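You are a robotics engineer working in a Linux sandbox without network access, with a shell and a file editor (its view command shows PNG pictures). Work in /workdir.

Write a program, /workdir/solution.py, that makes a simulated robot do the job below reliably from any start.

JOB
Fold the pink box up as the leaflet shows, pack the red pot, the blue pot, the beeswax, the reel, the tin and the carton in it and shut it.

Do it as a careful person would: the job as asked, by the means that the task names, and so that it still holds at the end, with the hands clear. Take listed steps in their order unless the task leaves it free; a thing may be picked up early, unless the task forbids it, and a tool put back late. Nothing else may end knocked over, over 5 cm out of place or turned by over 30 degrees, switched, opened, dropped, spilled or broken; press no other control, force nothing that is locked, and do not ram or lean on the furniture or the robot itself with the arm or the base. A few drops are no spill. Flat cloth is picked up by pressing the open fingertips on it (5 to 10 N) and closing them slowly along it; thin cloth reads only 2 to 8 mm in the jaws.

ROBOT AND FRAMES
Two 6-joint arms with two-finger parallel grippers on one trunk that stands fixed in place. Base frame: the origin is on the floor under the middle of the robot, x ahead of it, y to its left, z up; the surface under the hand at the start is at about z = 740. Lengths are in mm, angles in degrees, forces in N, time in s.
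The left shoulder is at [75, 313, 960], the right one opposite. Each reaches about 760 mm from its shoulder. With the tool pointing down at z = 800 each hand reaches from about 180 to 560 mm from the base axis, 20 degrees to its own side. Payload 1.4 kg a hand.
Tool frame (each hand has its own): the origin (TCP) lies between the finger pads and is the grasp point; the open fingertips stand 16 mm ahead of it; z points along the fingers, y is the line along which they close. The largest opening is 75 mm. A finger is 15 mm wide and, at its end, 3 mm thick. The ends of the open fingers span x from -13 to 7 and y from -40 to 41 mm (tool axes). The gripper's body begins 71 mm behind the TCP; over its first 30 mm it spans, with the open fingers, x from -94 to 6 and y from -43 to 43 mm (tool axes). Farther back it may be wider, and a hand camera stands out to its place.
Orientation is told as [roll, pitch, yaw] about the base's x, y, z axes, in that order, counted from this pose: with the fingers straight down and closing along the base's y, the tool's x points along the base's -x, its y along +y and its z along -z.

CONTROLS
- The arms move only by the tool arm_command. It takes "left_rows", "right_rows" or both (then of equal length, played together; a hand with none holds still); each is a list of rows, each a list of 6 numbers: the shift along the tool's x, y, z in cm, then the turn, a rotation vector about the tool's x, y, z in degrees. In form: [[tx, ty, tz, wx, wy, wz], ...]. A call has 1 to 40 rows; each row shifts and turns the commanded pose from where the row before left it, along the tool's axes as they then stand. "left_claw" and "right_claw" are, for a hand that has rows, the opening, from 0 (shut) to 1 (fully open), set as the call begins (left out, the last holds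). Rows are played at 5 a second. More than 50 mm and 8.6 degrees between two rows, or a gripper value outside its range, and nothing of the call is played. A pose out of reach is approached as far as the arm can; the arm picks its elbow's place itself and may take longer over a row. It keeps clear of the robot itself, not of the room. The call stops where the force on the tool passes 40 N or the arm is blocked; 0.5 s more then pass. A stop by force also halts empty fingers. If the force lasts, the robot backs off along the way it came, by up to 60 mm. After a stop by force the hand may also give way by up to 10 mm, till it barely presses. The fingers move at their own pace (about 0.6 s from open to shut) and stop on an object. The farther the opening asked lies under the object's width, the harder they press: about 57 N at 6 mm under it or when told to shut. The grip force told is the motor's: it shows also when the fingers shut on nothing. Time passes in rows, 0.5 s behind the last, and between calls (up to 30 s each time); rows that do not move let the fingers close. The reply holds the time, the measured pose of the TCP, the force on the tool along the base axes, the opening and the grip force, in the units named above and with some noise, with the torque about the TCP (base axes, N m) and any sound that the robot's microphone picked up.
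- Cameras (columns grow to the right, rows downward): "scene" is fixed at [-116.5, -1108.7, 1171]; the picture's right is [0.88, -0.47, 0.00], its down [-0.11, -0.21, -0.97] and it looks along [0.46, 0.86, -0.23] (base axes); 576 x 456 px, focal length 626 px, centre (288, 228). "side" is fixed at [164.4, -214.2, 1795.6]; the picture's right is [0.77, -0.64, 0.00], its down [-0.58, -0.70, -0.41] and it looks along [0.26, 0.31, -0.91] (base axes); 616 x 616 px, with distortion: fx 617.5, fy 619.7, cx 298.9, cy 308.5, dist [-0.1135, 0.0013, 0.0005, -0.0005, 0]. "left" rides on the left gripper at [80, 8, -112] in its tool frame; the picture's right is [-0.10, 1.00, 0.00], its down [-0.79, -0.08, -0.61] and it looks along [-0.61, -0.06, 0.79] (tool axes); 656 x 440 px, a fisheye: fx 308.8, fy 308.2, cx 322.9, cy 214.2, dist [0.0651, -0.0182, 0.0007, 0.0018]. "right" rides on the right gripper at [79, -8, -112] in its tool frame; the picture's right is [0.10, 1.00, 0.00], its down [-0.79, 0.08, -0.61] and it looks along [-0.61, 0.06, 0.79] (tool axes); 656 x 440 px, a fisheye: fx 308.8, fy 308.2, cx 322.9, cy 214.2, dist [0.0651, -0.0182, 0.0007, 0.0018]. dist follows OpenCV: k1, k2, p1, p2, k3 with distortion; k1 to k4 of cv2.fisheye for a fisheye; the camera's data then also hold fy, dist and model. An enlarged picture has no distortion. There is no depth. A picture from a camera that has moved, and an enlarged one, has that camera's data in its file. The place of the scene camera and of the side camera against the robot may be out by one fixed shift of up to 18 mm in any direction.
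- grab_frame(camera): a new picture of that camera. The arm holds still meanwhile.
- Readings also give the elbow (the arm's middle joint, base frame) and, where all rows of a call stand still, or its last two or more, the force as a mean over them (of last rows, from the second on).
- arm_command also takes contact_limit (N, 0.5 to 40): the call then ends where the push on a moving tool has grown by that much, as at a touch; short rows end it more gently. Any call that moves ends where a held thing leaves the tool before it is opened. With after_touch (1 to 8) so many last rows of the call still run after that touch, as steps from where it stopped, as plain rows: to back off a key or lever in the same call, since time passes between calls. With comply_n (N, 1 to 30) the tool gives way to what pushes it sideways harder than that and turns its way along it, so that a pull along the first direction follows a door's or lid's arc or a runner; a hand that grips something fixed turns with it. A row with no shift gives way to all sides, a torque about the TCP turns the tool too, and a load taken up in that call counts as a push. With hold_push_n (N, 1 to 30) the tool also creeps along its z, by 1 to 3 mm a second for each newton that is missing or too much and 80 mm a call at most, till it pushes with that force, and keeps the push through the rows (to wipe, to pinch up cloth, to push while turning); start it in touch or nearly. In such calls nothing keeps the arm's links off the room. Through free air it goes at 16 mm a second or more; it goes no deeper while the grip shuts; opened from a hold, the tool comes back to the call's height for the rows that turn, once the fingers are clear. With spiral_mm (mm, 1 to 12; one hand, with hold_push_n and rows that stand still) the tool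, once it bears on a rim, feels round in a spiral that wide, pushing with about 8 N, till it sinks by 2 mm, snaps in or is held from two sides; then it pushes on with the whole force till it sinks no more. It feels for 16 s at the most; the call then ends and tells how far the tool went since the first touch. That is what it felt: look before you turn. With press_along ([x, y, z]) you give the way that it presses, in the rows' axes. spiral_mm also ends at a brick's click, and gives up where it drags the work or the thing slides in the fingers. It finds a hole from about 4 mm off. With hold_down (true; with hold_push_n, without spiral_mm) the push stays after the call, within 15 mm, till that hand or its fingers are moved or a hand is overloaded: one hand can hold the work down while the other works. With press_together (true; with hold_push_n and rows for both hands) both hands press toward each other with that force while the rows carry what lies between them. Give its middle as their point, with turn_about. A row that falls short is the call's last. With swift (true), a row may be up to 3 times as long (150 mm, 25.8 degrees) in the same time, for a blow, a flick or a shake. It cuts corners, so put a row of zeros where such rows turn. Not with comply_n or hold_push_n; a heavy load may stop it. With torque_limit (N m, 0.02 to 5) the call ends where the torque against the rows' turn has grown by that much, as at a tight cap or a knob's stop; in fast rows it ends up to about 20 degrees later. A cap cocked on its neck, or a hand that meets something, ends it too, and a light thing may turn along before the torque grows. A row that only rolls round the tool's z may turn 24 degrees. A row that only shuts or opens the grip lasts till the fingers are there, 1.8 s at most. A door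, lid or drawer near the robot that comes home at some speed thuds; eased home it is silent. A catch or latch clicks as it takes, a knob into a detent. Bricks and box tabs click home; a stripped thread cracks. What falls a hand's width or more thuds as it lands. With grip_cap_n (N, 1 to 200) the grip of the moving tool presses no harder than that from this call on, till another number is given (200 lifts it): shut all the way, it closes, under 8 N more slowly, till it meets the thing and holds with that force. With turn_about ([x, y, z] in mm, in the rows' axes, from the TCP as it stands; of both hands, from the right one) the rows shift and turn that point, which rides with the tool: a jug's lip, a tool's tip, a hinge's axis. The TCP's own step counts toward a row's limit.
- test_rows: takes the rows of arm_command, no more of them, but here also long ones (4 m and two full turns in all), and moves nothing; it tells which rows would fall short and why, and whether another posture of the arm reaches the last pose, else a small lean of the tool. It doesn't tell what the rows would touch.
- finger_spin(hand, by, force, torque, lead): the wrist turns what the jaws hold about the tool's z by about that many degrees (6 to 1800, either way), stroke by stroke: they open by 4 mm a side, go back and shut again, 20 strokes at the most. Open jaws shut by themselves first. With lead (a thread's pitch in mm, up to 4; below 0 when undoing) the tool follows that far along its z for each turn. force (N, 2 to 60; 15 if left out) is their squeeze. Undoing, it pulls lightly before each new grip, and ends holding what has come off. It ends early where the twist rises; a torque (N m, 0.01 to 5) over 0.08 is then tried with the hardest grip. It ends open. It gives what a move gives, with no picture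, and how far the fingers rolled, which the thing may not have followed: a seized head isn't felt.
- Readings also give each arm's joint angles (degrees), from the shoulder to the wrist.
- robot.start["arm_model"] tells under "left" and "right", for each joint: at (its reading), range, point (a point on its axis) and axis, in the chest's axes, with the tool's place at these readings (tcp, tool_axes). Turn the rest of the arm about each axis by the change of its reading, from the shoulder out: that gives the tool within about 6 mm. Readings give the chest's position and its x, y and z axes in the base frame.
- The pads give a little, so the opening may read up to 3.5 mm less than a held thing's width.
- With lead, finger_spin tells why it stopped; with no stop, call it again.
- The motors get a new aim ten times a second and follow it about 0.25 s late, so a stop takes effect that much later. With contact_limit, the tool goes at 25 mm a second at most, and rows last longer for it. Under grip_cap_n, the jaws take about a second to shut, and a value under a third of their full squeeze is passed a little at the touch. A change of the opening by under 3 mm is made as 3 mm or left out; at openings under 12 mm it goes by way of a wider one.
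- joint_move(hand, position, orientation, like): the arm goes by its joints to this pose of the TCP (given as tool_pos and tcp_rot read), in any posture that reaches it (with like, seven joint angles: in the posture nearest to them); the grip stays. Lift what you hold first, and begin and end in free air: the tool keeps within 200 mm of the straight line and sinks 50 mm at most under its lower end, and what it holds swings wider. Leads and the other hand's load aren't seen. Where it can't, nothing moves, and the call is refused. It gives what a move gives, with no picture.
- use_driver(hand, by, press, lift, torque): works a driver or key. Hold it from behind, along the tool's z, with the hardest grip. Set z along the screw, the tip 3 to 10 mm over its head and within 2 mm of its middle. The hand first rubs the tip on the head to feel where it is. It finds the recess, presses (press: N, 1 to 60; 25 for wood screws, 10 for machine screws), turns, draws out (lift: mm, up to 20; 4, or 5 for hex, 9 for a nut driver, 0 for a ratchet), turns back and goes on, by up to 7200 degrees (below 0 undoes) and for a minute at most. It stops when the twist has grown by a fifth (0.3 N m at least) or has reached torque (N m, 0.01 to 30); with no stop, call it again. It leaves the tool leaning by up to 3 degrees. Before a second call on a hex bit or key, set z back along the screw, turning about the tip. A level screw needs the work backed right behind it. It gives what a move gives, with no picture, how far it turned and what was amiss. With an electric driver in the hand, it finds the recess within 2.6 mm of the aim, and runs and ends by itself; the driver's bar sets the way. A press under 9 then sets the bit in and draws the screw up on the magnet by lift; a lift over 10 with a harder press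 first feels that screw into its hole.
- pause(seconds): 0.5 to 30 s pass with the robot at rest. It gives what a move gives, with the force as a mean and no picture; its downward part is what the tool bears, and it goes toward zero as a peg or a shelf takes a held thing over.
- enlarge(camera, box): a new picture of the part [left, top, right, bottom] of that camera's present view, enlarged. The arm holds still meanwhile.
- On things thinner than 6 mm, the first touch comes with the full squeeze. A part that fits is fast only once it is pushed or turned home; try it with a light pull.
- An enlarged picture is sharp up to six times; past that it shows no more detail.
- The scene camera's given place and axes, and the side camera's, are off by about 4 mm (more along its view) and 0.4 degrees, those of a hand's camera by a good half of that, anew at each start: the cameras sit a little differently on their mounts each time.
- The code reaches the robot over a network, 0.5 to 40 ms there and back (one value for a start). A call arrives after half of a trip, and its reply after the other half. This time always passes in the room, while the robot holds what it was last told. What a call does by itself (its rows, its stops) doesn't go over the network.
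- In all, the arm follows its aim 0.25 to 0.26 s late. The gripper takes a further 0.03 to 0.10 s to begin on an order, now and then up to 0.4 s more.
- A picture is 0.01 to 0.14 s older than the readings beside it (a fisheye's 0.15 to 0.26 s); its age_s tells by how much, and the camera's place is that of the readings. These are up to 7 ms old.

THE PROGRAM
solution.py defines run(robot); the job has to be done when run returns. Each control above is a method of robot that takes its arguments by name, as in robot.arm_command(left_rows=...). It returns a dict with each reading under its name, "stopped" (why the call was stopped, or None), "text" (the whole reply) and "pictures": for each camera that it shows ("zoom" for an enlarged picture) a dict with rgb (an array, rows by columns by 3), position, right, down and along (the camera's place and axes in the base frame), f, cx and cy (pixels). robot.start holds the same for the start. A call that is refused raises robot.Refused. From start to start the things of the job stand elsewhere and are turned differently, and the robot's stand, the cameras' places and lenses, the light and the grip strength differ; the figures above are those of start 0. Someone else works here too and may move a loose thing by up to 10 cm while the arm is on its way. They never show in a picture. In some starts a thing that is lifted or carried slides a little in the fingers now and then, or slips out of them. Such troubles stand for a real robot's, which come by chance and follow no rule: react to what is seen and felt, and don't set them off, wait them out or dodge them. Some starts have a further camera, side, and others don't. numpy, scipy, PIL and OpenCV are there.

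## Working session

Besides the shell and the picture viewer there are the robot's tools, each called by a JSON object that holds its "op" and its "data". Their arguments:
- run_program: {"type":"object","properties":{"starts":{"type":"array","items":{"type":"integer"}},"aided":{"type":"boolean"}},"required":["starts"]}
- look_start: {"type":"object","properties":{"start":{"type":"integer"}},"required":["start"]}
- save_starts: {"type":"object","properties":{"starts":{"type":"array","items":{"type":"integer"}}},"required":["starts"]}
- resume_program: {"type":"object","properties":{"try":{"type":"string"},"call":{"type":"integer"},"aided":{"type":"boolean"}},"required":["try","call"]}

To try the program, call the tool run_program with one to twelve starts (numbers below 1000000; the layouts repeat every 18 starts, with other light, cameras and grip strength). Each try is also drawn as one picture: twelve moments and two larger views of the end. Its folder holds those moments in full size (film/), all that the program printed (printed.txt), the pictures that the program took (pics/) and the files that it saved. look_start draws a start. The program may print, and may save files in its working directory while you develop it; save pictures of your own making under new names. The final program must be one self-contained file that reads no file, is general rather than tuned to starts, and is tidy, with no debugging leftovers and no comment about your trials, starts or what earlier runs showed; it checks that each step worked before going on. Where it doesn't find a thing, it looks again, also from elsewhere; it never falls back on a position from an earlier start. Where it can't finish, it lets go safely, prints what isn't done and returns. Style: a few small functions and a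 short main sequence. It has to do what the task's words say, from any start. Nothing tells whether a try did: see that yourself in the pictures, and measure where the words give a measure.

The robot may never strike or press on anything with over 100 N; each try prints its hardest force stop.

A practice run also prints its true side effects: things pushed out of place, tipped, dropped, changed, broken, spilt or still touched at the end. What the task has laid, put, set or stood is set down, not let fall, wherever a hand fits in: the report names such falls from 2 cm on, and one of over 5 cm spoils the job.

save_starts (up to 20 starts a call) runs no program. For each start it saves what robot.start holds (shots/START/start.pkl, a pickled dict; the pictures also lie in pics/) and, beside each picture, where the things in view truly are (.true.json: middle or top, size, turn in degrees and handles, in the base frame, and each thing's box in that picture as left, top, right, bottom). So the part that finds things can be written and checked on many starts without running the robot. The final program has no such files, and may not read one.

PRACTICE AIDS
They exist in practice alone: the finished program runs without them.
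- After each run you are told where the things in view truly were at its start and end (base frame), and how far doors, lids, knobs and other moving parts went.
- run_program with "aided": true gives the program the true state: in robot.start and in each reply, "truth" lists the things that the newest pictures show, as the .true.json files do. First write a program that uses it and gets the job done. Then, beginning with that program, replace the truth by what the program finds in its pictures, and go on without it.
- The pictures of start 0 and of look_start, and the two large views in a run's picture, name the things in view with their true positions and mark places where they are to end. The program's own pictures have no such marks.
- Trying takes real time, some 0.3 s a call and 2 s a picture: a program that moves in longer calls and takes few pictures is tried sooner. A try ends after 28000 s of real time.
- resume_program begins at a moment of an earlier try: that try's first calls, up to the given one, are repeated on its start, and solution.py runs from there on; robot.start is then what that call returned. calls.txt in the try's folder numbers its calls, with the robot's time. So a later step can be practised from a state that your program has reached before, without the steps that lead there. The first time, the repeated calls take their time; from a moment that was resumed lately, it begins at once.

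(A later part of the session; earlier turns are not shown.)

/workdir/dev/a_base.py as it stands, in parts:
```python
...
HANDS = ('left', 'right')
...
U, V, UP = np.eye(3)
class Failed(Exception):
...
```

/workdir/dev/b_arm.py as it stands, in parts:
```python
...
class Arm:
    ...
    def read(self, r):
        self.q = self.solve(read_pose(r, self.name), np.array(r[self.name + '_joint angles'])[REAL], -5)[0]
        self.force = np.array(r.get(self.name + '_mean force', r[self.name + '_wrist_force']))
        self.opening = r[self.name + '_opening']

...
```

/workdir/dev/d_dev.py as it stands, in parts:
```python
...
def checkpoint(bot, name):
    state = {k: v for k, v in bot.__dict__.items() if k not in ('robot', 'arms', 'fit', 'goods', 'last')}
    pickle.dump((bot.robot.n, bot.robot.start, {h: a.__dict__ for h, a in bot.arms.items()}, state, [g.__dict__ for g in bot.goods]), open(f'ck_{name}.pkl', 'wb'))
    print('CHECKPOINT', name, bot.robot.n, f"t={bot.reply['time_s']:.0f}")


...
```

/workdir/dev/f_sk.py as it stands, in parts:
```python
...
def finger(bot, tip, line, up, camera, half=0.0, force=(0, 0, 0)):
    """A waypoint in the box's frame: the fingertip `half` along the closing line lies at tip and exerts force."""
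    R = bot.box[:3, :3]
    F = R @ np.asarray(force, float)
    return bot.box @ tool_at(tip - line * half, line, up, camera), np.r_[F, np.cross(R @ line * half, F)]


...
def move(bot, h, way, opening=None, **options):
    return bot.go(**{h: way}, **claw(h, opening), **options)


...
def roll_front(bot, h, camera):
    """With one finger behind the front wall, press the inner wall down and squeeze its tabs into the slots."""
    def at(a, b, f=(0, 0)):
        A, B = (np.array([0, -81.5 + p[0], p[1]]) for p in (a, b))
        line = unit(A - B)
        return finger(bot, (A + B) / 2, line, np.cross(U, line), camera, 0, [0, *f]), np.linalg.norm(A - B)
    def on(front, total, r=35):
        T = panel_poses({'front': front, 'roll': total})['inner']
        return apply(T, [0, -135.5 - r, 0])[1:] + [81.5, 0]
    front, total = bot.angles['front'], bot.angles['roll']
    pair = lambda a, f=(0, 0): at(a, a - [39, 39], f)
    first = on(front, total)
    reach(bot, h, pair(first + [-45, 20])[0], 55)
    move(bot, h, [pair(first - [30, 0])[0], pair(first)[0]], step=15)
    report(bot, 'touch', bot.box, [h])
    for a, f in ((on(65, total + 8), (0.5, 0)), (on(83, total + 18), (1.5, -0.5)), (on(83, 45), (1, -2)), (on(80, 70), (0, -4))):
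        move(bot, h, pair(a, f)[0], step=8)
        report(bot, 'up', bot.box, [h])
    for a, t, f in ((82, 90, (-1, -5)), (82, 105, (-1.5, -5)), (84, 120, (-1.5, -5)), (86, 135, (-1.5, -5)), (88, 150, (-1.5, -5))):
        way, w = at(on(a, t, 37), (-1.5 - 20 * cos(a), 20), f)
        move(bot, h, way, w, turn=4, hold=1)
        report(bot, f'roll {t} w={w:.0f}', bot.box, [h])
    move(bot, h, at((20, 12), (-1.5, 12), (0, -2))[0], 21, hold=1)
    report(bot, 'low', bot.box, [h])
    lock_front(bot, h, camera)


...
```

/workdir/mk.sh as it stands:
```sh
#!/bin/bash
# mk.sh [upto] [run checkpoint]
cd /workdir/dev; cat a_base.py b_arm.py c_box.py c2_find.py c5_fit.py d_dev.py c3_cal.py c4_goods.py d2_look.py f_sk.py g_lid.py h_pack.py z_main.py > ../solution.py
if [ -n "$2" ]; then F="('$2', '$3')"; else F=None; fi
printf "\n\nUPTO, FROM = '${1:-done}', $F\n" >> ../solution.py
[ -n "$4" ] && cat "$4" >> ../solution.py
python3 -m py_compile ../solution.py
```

```bash
cd /workdir; python3 - <<'E'
def sub(f,a,b):
    s=open(f).read(); assert s.count(a)==1,(f,a,s.count(a)); open(f,'w').write(s.replace(a,b))
sub('dev/f_sk.py',"""    report(bot, 'low', bot.box, [h])
""","""    report(bot, 'low', bot.box, [h])
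    checkpoint(bot, 'low')
""")
E
cat > /tmp/x3.py <<'E'
_report=report
def report(bot,tag,B,hands=HANDS):
    bot.watch=('front','top','inner')
    _report(bot,tag+f" g{bot.reply[bot.front+'_grip_force']:.0f}/{bot.arms[bot.front].opening:.1f}",B,hands)
def lock_front(bot,h,camera):
    at = lambda z, f=0, v=-78.5: finger(bot, np.array([0, v, z]), V, UP, camera, 0, -f * UP)
    for cap in (4,5,6,7,9,12,15):
        move(bot, h, at(19,2,-77), 0, hold=7, grip_cap_n=cap)
        report(bot, f'cap {cap}', bot.box, [h])
    for f in (8,12,16,20):
        move(bot, h, at(19, f), 0, hold=1)
        report(bot, f'stroke {f}', bot.box, [h])
    raise Failed('end')
E
./mk.sh tray 080_start12 bears /tmp/x3.py; awk '/CHECKPOINT bears/{f=1} f' runs/080_start8/log.txt | sed -E 's/ e\([^)]*\)//; s/ \[[^]]*\]//' | cut -c1-135 | head -36 | tail -30
```

```text
rolled 12 r (-3,-156,8) d(-3,-9,-1) F(1,2,-20) o51 | inner=9.4 top=9.4
rolled 24 r (-3,-153,12) d(-3,-8,-1) F(1,2,-19) o48 | inner=19.4 top=12.2
rolled 36 r (1,-148,12) d(1,-7,-5) F(3,4,-17) o34 | bear+=83.5 fear+=102.4 inner=6.7 top=0.1
   look 54 t=569 wrong=0.013 (389,-36,-1) (380,-36,741,0,0) front=-6.2/-0 roll=12.7/7
landed r (-2,-157,2) d(-2,-2,2) F(-0,-2,-10) o72 | 
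closed r (-3,-157,1) d(-3,-8,1) F(1,3,-11) o60 | side+=80.6
pry r (-3,-156,0) d(-3,-7,-1) F(1,2,-20) o53 | 
rolled 12 r (-3,-154,8) d(-3,-9,-1) F(2,2,-21) o51 | inner=17.9 top=8.2
rolled 24 r (-3,-152,12) d(-3,-10,-1) F(3,2,-19) o47 | fear+=91.4 inner=31.2
rolled 36 r (4,-140,6) d(4,-2,-10) F(2,3,-19) o14 | bear+=78.3 fear+=107.5 inner=12.6 top=0.2
   look 55 t=592 wrong=0.014 (390,-37,-0) (380,-36,741,0,0) front=-9.9/-0 roll=20.4/13
edge r (1,-160,30) d(1,-13,1) F(-1,7,-7) o75 | side+=76.5
front r (-4,-141,53) d(-4,0,-1) F(-3,2,4) o75 | front=7.9 inner=17.1 top=4.9
front r (-1,-124,61) d(-1,-7,-3) F(-2,4,1) o75 | fear+=91.4 front=15.2 inner=23.1 top=8.9
front r (-0,-98,58) d(-1,-11,-5) F(-0,4,2) o75 | front=33.7 inner=14.6 top=5.0
front r (1,-72,72) d(0,-7,5) F(0,4,0) o75 | front=67.2 top=2.8
front rest r (-1,-182,83) d(-1,-2,-3) F(3,-2,-2) o75 | front=31.0
   look 56 t=610 wrong=0.014 (391,-36,-0) (380,-36,741,0,0) front=20.7/31 roll=31.5/17
edge r (1,-160,30) d(1,-13,1) F(-1,8,-7) o75 | 
front r (-5,-139,56) d(-5,2,3) F(0,1,2) o75 | 
front r (-2,-116,67) d(-2,2,3) F(-3,2,1) o75 | 
front r (-1,-91,69) d(-1,-4,6) F(0,4,-2) o75 | front=49.0
front r (-0,-61,83) d(-0,4,17) F(1,2,-4) o75 | front=85.2
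front rest r (0,-181,83) d(0,-1,-4) F(3,-2,-1) o75 | front=39.7
   look 57 t=628 wrong=0.015 (388,-38,-0) (380,-36,741,0,0) front=30.8/40 roll=31.3/16
CHECKPOINT raised 324 t=628
touch r (-1,-166,39) d(-1,-2,-2) F(-3,2,1) o55 | front=37.7
up r (-1,-117,63) d(-2,-3,-3) F(-2,2,1) o55 | front=72.9 inner=15.3 top=4.0
up r (-1,-86,60) d(-1,-3,-2) F(-2,3,0) o55 | front=90.6 inner=21.8 top=8.7
up r (-1,-87,60) d(-1,-2,-4) F(0,1,-0) o55 | 
```

{"op": "resume_program", "data": {"try": "080_start12", "call": 261, "aided": true}}

```text
start 12: the program ran to its end; ended at 628 s after 61 calls; force stops 0; side effects: kit box is still touched; kit box front is still touched; kit box inner is still touched; picture: runs/081_start12/film.png
truly, at the start (base frame, mm): pink box middle [285.0, -112.0, 741.0], turned -23.0 degrees; red pot middle [505.0, 179.0, 751.0], turned 114.0 degrees; pink box inside top [286.0, -110.0, 743.0], turned -23.0 degrees; blue pot middle [501.0, -157.0, 751.0], turned 128.0 degrees; beeswax middle [439.0, -246.0, 749.0], turned -161.0 degrees; reel middle [536.0, -9.0, 750.0], turned 95.0 degrees; tin middle [536.0, -76.0, 749.0], turned -42.0 degrees; carton middle [546.0, -291.0, 750.0], turned -161.0 degrees; pink box right front ear middle [335.0, -250.0, 741.0], turned to -0.0 degrees (shut 90.0, open 0.0); pink box right side middle [378.0, -151.0, 741.0], turned to -0.0 degrees (shut 90.0, open 0.0); pink box front wall middle [244.0, -209.0, 741.0], turned to -0.0 degrees (shut 90.0, open 0.0); pink box wall top middle [233.0, -234.0, 741.0], turned to -0.0 degrees (shut 90.0, open 0.0); pink box inner wall middle [222.0, -259.0, 741.0], turned to 0.0 degrees (shut 90.0, open 0.0); pink box left back ear middle [234.0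, 25.0, 741.0], turned to 0.0 degrees (shut 90.0, open 0.0); pink box left lid wing middle [284.0, 116.0, 741.0], turned to 0.0 degrees (shut 90.0, open 0.0); pink box back wall middle [327.0, -14.0, 741.0], turned to -0.0 degrees (shut 90.0, open 0.0)
truly, at the end (base frame, mm): pink box middle [381.0, -42.0, 741.0], turned -2.0 degrees; red pot middle [570.0, 67.0, 751.0], turned 105.0 degrees; pink box inside top [381.0, -40.0, 743.0], turned -2.0 degrees; blue pot middle [565.0, -188.0, 751.0], turned 123.0 degrees; beeswax middle [471.0, -414.0, 749.0], turned 175.0 degrees; reel middle [538.0, -400.0, 750.0], turned 52.0 degrees; tin middle [565.0, -105.0, 749.0], turned -45.0 degrees; carton middle [546.0, -291.0, 750.0], turned -161.0 degrees; pink box inner wall middle [379.0, -114.0, 768.0], turned to 98.1 degrees (shut 90.0, open 0.0); pink box front wall middle [378.0, -124.0, 766.0], turned to 89.1 degrees (shut 90.0, open 0.0); pink box wall top middle [378.0, -121.0, 791.0], turned to 73.4 degrees (shut 90.0, open 0.0); pink box left front ear middle [331.0, -119.0, 766.0], turned to 89.6 degrees (shut 90.0, open 0.0); pink box right front ear middle [426.0, -122.0, 766.0], turned to 89.7 degrees (shut 90.0, open 0.0); pink box left back ear middle [334.0, 36.0, 766.0], turned to 92.5 degrees (shut 90.0, open 0.0); pink box right back ear middle [434.0, 36.0, 766.0], turned to 87.4 degrees (shut 90.0, open 0.0); pink box back wall middle [384.0, 64.0, 741.0], turned to 0.2 degrees (shut 90.0, open 0.0)
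truly, parts that move: pink box right front ear turns from 90 (shut) to 0 (open) degrees: -0 at the start, -35.7 to 172.1 on the way, 89.7 at the end; pink box right side turns from 90 (shut) to 0 (open) degrees: -0 at the start, -0 to 148.6 on the way, 85.3 at the end; pink box front wall turns from 90 (shut) to 0 (open) degrees: -0 at the start, -0.3 to 90.6 on the way, 89.1 at the end; pink box wall top turns from 90 (shut) to 0 (open) degrees: -0 at the start, -3.7 to 97.3 on the way, 73.4 at the end; pink box inner wall turns from 90 (shut) to 0 (open) degrees: 0 at the start, 0 to 98.1 on the way, 98.1 at the end; pink box left back ear turns from 90 (shut) to 0 (open) degrees: 0 at the start, -49.3 to 172.1 on the way, 92.5 at the end; pink box left lid wing turns from 90 (shut) to 0 (open) degrees: 0 at the start, 0 to 0.3 on the way, 0.2 at the end; pink box back wall turns from 90 (shut) to 0 (open) degrees: -0 at the start, -0.5 to 0.3 on the way, 0.2 at the end
```

```bash
cd /workdir; ls; wc -l dev/*.py; cat mk.sh; cat dev/a_base.py dev/b_arm.py
```

```text
__pycache__
dev
dev_bak_073
dev_bak_079
dev_bak_080
km.py
mk.sh
mont.py
ov.py
pics
runs
shots
sm.py
solution.py
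start0
summ.py
t4.py
t6.py
t7.py
x2.py
   116 dev/a_base.py
   216 dev/b_arm.py
    79 dev/base.py
    31 dev/bot0.py
    31 dev/c2_find.py
    54 dev/c3_cal.py
   101 dev/c4_goods.py
    78 dev/c5_fit.py
   160 dev/c_box.py
    37 dev/cal1.py
    34 dev/cam.py
    13 dev/d2_look.py
   101 dev/d_dev.py
    48 dev/dry.py
    23 dev/e1.py
    24 dev/e2.py
    39 dev/e3.py
    60 dev/e4.py
    31 dev/e5.py
    81 dev/e6.py
     3 dev/e7.py
    33 dev/e8.py
   377 dev/f_sk.py
   298 dev/f_sk_old.py
   330 dev/f_sk_v2.py
    70 dev/fit0.py
   176 dev/g_lid.py
   242 dev/h_pack.py
    35 dev/off.py
    58 dev/z_main.py
  2979 total
#!/bin/bash
# mk.sh [upto] [run checkpoint]
cd /workdir/dev; cat a_base.py b_arm.py c_box.py c2_find.py c5_fit.py d_dev.py c3_cal.py c4_goods.py d2_look.py f_sk.py g_lid.py h_pack.py z_main.py > ../solution.py
if [ -n "$2" ]; then F="('$2', '$3')"; else F=None; fi
printf "\n\nUPTO, FROM = '${1:-done}', $F\n" >> ../solution.py
[ -n "$4" ] && cat "$4" >> ../solution.py
python3 -m py_compile ../solution.py
import re
from itertools import product

import numpy as np
import cv2
from scipy.optimize import least_squares
from scipy.spatial.transform import Rotation as Rot

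HANDS = ('left', 'right')
DOWN = np.diag([-1.0, 1.0, -1.0])
TABLE = 740.0
TIP = 16.0
U, V, UP = np.eye(3)


class Failed(Exception):
    pass


def rotv(v):
    return cv2.Rodrigues(np.radians(np.asarray(v, float)))[0]


def vec(R):
    return np.degrees(Rot.from_matrix(R).as_rotvec())


def unit(v):
    return np.asarray(v, float) / np.linalg.norm(v)


def pose(p, R=np.eye(3)):
    T = np.eye(4)
    T[:3, :3], T[:3, 3] = R, p
    return T


def inv(T):
    return pose(-T[:3, :3].T @ T[:3, 3], T[:3, :3].T)


def apply(T, X):
    return np.asarray(X, float) @ T[:3, :3].T + T[:3, 3]


def about(point, v):
    R = rotv(v)
    return pose(point - R @ point, R)


def flat_pose(x, y, yaw):
    return pose([x, y, TABLE], rotv([0, 0, yaw]))


def rpy(r, p, y):
    return Rot.from_euler('xyz', [r, p, y], degrees=True).as_matrix() @ DOWN


def blend(A, B, t):
    return pose(A[:3, 3] + t * (B[:3, 3] - A[:3, 3]), A[:3, :3] @ rotv(t * vec(A[:3, :3].T @ B[:3, :3])))


def gap(A, B):
    return np.linalg.norm(A[:3, 3] - B[:3, 3]), np.linalg.norm(vec(A[:3, :3].T @ B[:3, :3]))


def read_pose(r, h):
    return pose(r[h + '_tool_pos'], rpy(*r[h + '_tcp_rot']))


def cam_pose(pic):
    return pose(pic['position'], Rot.from_matrix(np.array([pic['right'], pic['down'], pic['along']]).T).as_matrix())


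def project(pic, c):
    """Pixels of points given in the camera's frame."""
    x, y, z = c[..., 0], c[..., 1], c[..., 2]
    k = pic.get('dist')
    if pic.get('model') == 'fisheye':
        r = np.hypot(x, y) + 1e-9
        t = np.arctan2(r, z)
        s = t * (1 + t**2 * (k[0] + t**2 * (k[1] + t**2 * (k[2] + t**2 * k[3])))) / r
    else:
        s = 1 / np.maximum(z, 1.0)
        if k is not None:
            r2 = np.minimum((x * x + y * y) * s * s, 1.5)
            s = s * (1 + r2 * (k[0] + r2 * k[1]))
    return np.stack([pic['f'] * x * s + pic['cx'], pic.get('fy', pic['f']) * y * s + pic['cy']], -1)


def tool_at(tip, line, up, camera):
    """The tool's pose from the place between its fingertips, its closing line, the way up its fingers and its camera's side."""
    z = -unit(up)
    y = unit(line - z * np.dot(line, z))
    y = y * np.sign(np.cross(y, z) @ camera)
    return pose(np.asarray(tip) - TIP * z, np.array([np.cross(y, z), y, z]).T)


def sin(a):
    return np.sin(np.radians(a))


def cos(a):
    return np.cos(np.radians(a))


def turned(a, b, angle):
    return a * cos(angle) + b * sin(angle)


def heading(angle):
    return turned(U, V, angle)


def bearing(d):
    return np.degrees(np.arctan2(d[1], d[0]))


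REAL = [0, 1, 3, 4, 5, 6]
LAG = np.array([0.15, 0.85, 0.55, 0.4, 0.42, 0.4])
STIFF = np.array([70, 70, 70, 11, 11, 10.0])
NO_PUSH = np.zeros(6)


class Arm:
    """One arm: its chain of joints, its calibration and the command it follows."""

    def __init__(self, start, name):
        m, chest = start['arm_model'][name], np.array(start['chest position'])
        self.name = name
        self.q0 = np.array(m['at'])[REAL]
        self.lo, self.hi = np.array(m['range'])[REAL].T
        self.points = np.array(m['point'])[REAL] + chest
        self.axes = np.array([unit(a) for a in np.array(m['axis'])[REAL]])
        self.T0 = pose(np.array(m['tcp']) + chest, Rot.from_matrix(np.array(m['tool_axes']).T).as_matrix())
        self.offset, self.seat = np.zeros(6), np.eye(4)
        self.side = 1 if name == 'left' else -1
        self.mount = self.told_mount = inv(read_pose(start, name)) @ cam_pose(start['pictures'][name])
        self.read(start)
        self.resync()

    def chain(self, q):
        T, pts, axs = np.eye(4), np.empty((6, 3)), np.empty((6, 3))
        for i, d in enumerate(q - self.q0):
            pts[i], axs[i] = apply(T, self.points[i]), T[:3, :3] @ self.axes[i]
            T = T @ about(self.points[i], self.axes[i] * d)
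        return T @ self.T0, pts, axs

    def solve(self, T, q, margin=0.0):
        q = np.array(q, float)
        for _ in range(30):
            F, pts, axs = self.chain(q)
            e = np.r_[T[:3, 3] - F[:3, 3], 200 * cv2.Rodrigues(T[:3, :3] @ F[:3, :3].T)[0].ravel()]
            if np.linalg.norm(e) < 0.05:
                break
            J = np.vstack([np.cross(axs, F[:3, 3] - pts).T, 200 * axs.T])
            d = np.degrees(J.T @ np.linalg.solve(J @ J.T + 20 * np.eye(6), e))
            q = np.clip(q + d / max(1, np.abs(d).max() / 25), self.lo + margin, self.hi - margin)
        return q, np.linalg.norm(e)

    def sag(self, q):
        T, pts, axs = self.chain(q)
        lever = np.cross(apply(T, [-35, 0, -100]) - pts, [0, 0, -1])
        return (lever * axs).sum(1) * np.array([0, 0, 0, 0.006, 0.007, 0])

    def true(self, q):
        return self.seat @ self.chain(q + self.offset + self.sag(q))[0]

    def eye(self, q=None):
        return self.true(self.q if q is None else q) @ self.mount

    def joints(self, T, seed, margin=3.0):
        q, err = self.solve(inv(self.seat) @ T, seed + self.offset, margin)
        return q - self.offset - self.sag(q), err

    def posture(self, T, margin=3.0):
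        """Joint angles for a pose, however far off it is, or None."""
        out = T[:2, 3] - self.points[0][:2]
        for roll in (0, 75, -75):
            q, err = self.joints(T, np.array([np.degrees(np.arctan2(out[1], out[0])), 45, 85, 50, 90, roll]), margin)
            if err < 1:
                return q

    def read(self, r):
        self.q = self.solve(read_pose(r, self.name), np.array(r[self.name + '_joint angles'])[REAL], -5)[0]
        self.force = np.array(r.get(self.name + '_mean force', r[self.name + '_wrist_force']))
        self.opening = r[self.name + '_opening']

    def resync(self):
        self.aim, self.lead, self.push, self.adrift = self.q.copy(), np.zeros(6), NO_PUSH, True

    def give(self, q):
        """Degrees that the joints give per newton at the fingertips."""
        T, pts, axs = self.chain(q)
        return np.degrees(np.hstack([np.cross(axs, apply(T, [0, 0, TIP]) - pts), axs]) / 1000 / STIFF[:, None])

    def command(self, aim, lead, push):
        return self.chain(aim + lead + self.give(aim) @ push)[0]

    def bearable(self, q, push):
        """The push, lessened so that the command stays near enough to the tool not to count as blocked."""
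        far = gap(self.command(q, 0, push), self.chain(q)[0])[0] if push.any() else 0
        return push * min(1, 86 / (far + 1e-6))

    @property
    def load(self):
        """The force that the fingertips exert, from how far the joints are held back."""
        G, w = self.give(self.q), 1 / (LAG + 0.2)
        return np.linalg.lstsq(G[:, :3] * w[:, None], (self.aim + G @ self.push - self.q) * w, rcond=None)[0]

    @property
    def now(self):
        return self.true(self.q)

    @property
    def goal(self):
        return self.true(self.aim)

    def rows(self, path):
        """Rows that lead through the joint path, ahead of it by the joints' friction."""
        rows, states, aim, lead = [], [], self.aim, self.lead
        last = self.command(aim, lead, self.push)
        for q, push in path:
            lead = np.clip(lead + 3 * (q - aim), -LAG, LAG)
            aim, T = q, self.command(q, lead, push)
            D, last = inv(last) @ T, T
            rows.append([float(x) for x in np.r_[D[:3, 3] / 10, vec(D[:3, :3])]])
            states.append((aim, lead, push))
        return rows, states


class Bot:
    def __init__(self, robot):
        self.robot, self.reply, self.held, self.box, self.clicks = robot, robot.start, None, None, 0
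        self.arms, self.hands = {h: Arm(robot.start, h) for h in HANDS}, HANDS

    def take(self, reply):
        self.reply = reply
        self.clicks += reply.get('heard', '').count('click')
        for a in self.arms.values():
            a.read(reply)

    def plan(self, ways, step, turn):
        paths = {h: [(self.arms[h].aim, self.arms[h].push)] for h in ways}
        for i in range(max(map(len, ways.values()))):
            legs, n = {}, 1
            for h, way in ways.items():
                w, (q, push) = way[min(i, len(way) - 1)], paths[h][-1]
                B, end = w if isinstance(w, tuple) else (w, NO_PUSH)
                legs[h] = self.arms[h].true(q), B, push, np.r_[end, NO_PUSH][:6]
                d, a = gap(*legs[h][:2])
                n = max(n, int(np.ceil(max(d / step, a / turn, np.linalg.norm(end[:3] - push[:3]) / 1.5) - 0.05)))
            for h, (A, B, push, end) in legs.items():
                for t in np.arange(1, n + 1) / n:
                    q, err = self.arms[h].joints(blend(A, B, t), paths[h][-1][0])
                    paths[h].append((q, self.arms[h].bearable(q, push + t * (end - push))))
                if err > 3:
                    raise Failed(f'the {h} hand does not reach {B[:3, 3].round()} ({err:.0f}, {q.round()})')
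        return {h: p[1:] for h, p in paths.items()}

    def split(self, paths):
        """The joint paths, with more steps where one would be too long for a row."""
        while True:
            rows = np.array([self.arms[h].rows(p)[0] for h, p in paths.items()])
            parts = np.ceil((np.linalg.norm(rows.reshape(len(rows), -1, 2, 3), axis=3) / [4.9, 8.4]).max((0, 2)) + 1e-6).astype(int)
            if parts.max() == 1:
                return paths
            paths = {h: [(a[0] + (b[0] - a[0]) * t, a[1] + (b[1] - a[1]) * t)
                         for a, b, n in zip([(self.arms[h].aim, self.arms[h].push)] + p, p, parts) for t in np.arange(1, n + 1) / n]
                     for h, p in paths.items()}

    def play(self, paths, hold=0, **options):
        """Play joint paths; False if force or reach stopped them. A stop slackens both arms, so a hand that holds the box presses anew."""
        paths = {h: p + p[-1:] * hold for h, p in paths.items()}
        while all(paths.values()):
            paths = self.split(paths)
            made = {h: self.arms[h].rows(p[:40]) for h, p in paths.items()}
            r = self.robot.arm_command(**{h + '_rows': rows for h, (rows, _) in made.items()}, **options)
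            self.take(r)
            stop, short = r['stopped'] or '', [k for k in r if 'out of reach' in k]
            for h, arm in self.arms.items():
                if stop or any(k.startswith(h) for k in short):
                    arm.resync()
                elif h in made:
                    arm.aim, arm.lead, arm.push = made[h][1][-1]
            if stop or short: print('   stop:', stop[:70], [(k, r[k]) for k in short])
            if stop and self.held and self.held[0] not in paths:
                self.go(**{self.held[0]: (self.arms[self.held[0]].now, self.held[1])})
            slip = re.search(r'row (\d+).*left the tool', stop)
            if (stop or short) and not slip:
                return False
            paths = {h: p[int(slip[1]) if slip else 40:] for h, p in paths.items()}
        return True

    def go(self, step=36, turn=6, **kw):
        ways = {h: kw.pop(h) for h in HANDS if h in kw}
        ways = {h: w if isinstance(w, list) else [w] for h, w in ways.items()}
        return self.play(self.plan(ways, step, turn), **kw)

    def swing(self, **kw):
        """Through free air, by the joints."""
        ends = {}
        for h in HANDS:
            if h in kw:
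                T = kw.pop(h)
                ends[h] = self.arms[h].posture(T)
                if ends[h] is None:
                    raise Failed(f'the {h} hand does not reach {T[:3, 3].round()}')
        n = 1
        while True:
            paths = {h: list(np.linspace(self.arms[h].aim, q, n + 1)) for h, q in ends.items()}
            poses = [[self.arms[h].chain(q)[0] for q in p] for h, p in paths.items()]
            worst = max(max(d / 36, a / 6) for p in poses for d, a in map(gap, p, p[1:]))
            if worst <= 1:
                return self.play({h: [(q, NO_PUSH) for q in p[1:]] for h, p in paths.items()}, **kw)
            n = max(n + 1, int(n * worst))

    def anchor(self, h):
        """In free air, make the robot's own command the one that is known here."""
        arm = self.arms[h]
        if arm.adrift:
            T = arm.chain(arm.aim)[0]
            turn = Rot.from_matrix(T[:3, :3] @ DOWN).as_euler('xyz', degrees=True)
            try:
                self.take(self.robot.joint_move(hand=h, position=T[:3, 3].tolist(), orientation=turn.tolist()))
            except self.robot.Refused:
                return
            arm.lead, arm.push, arm.adrift = np.zeros(6), NO_PUSH, False

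    def picture(self, h):
        self.last = self.robot.grab_frame(camera=h)
        return self.last['pictures'][h]
```

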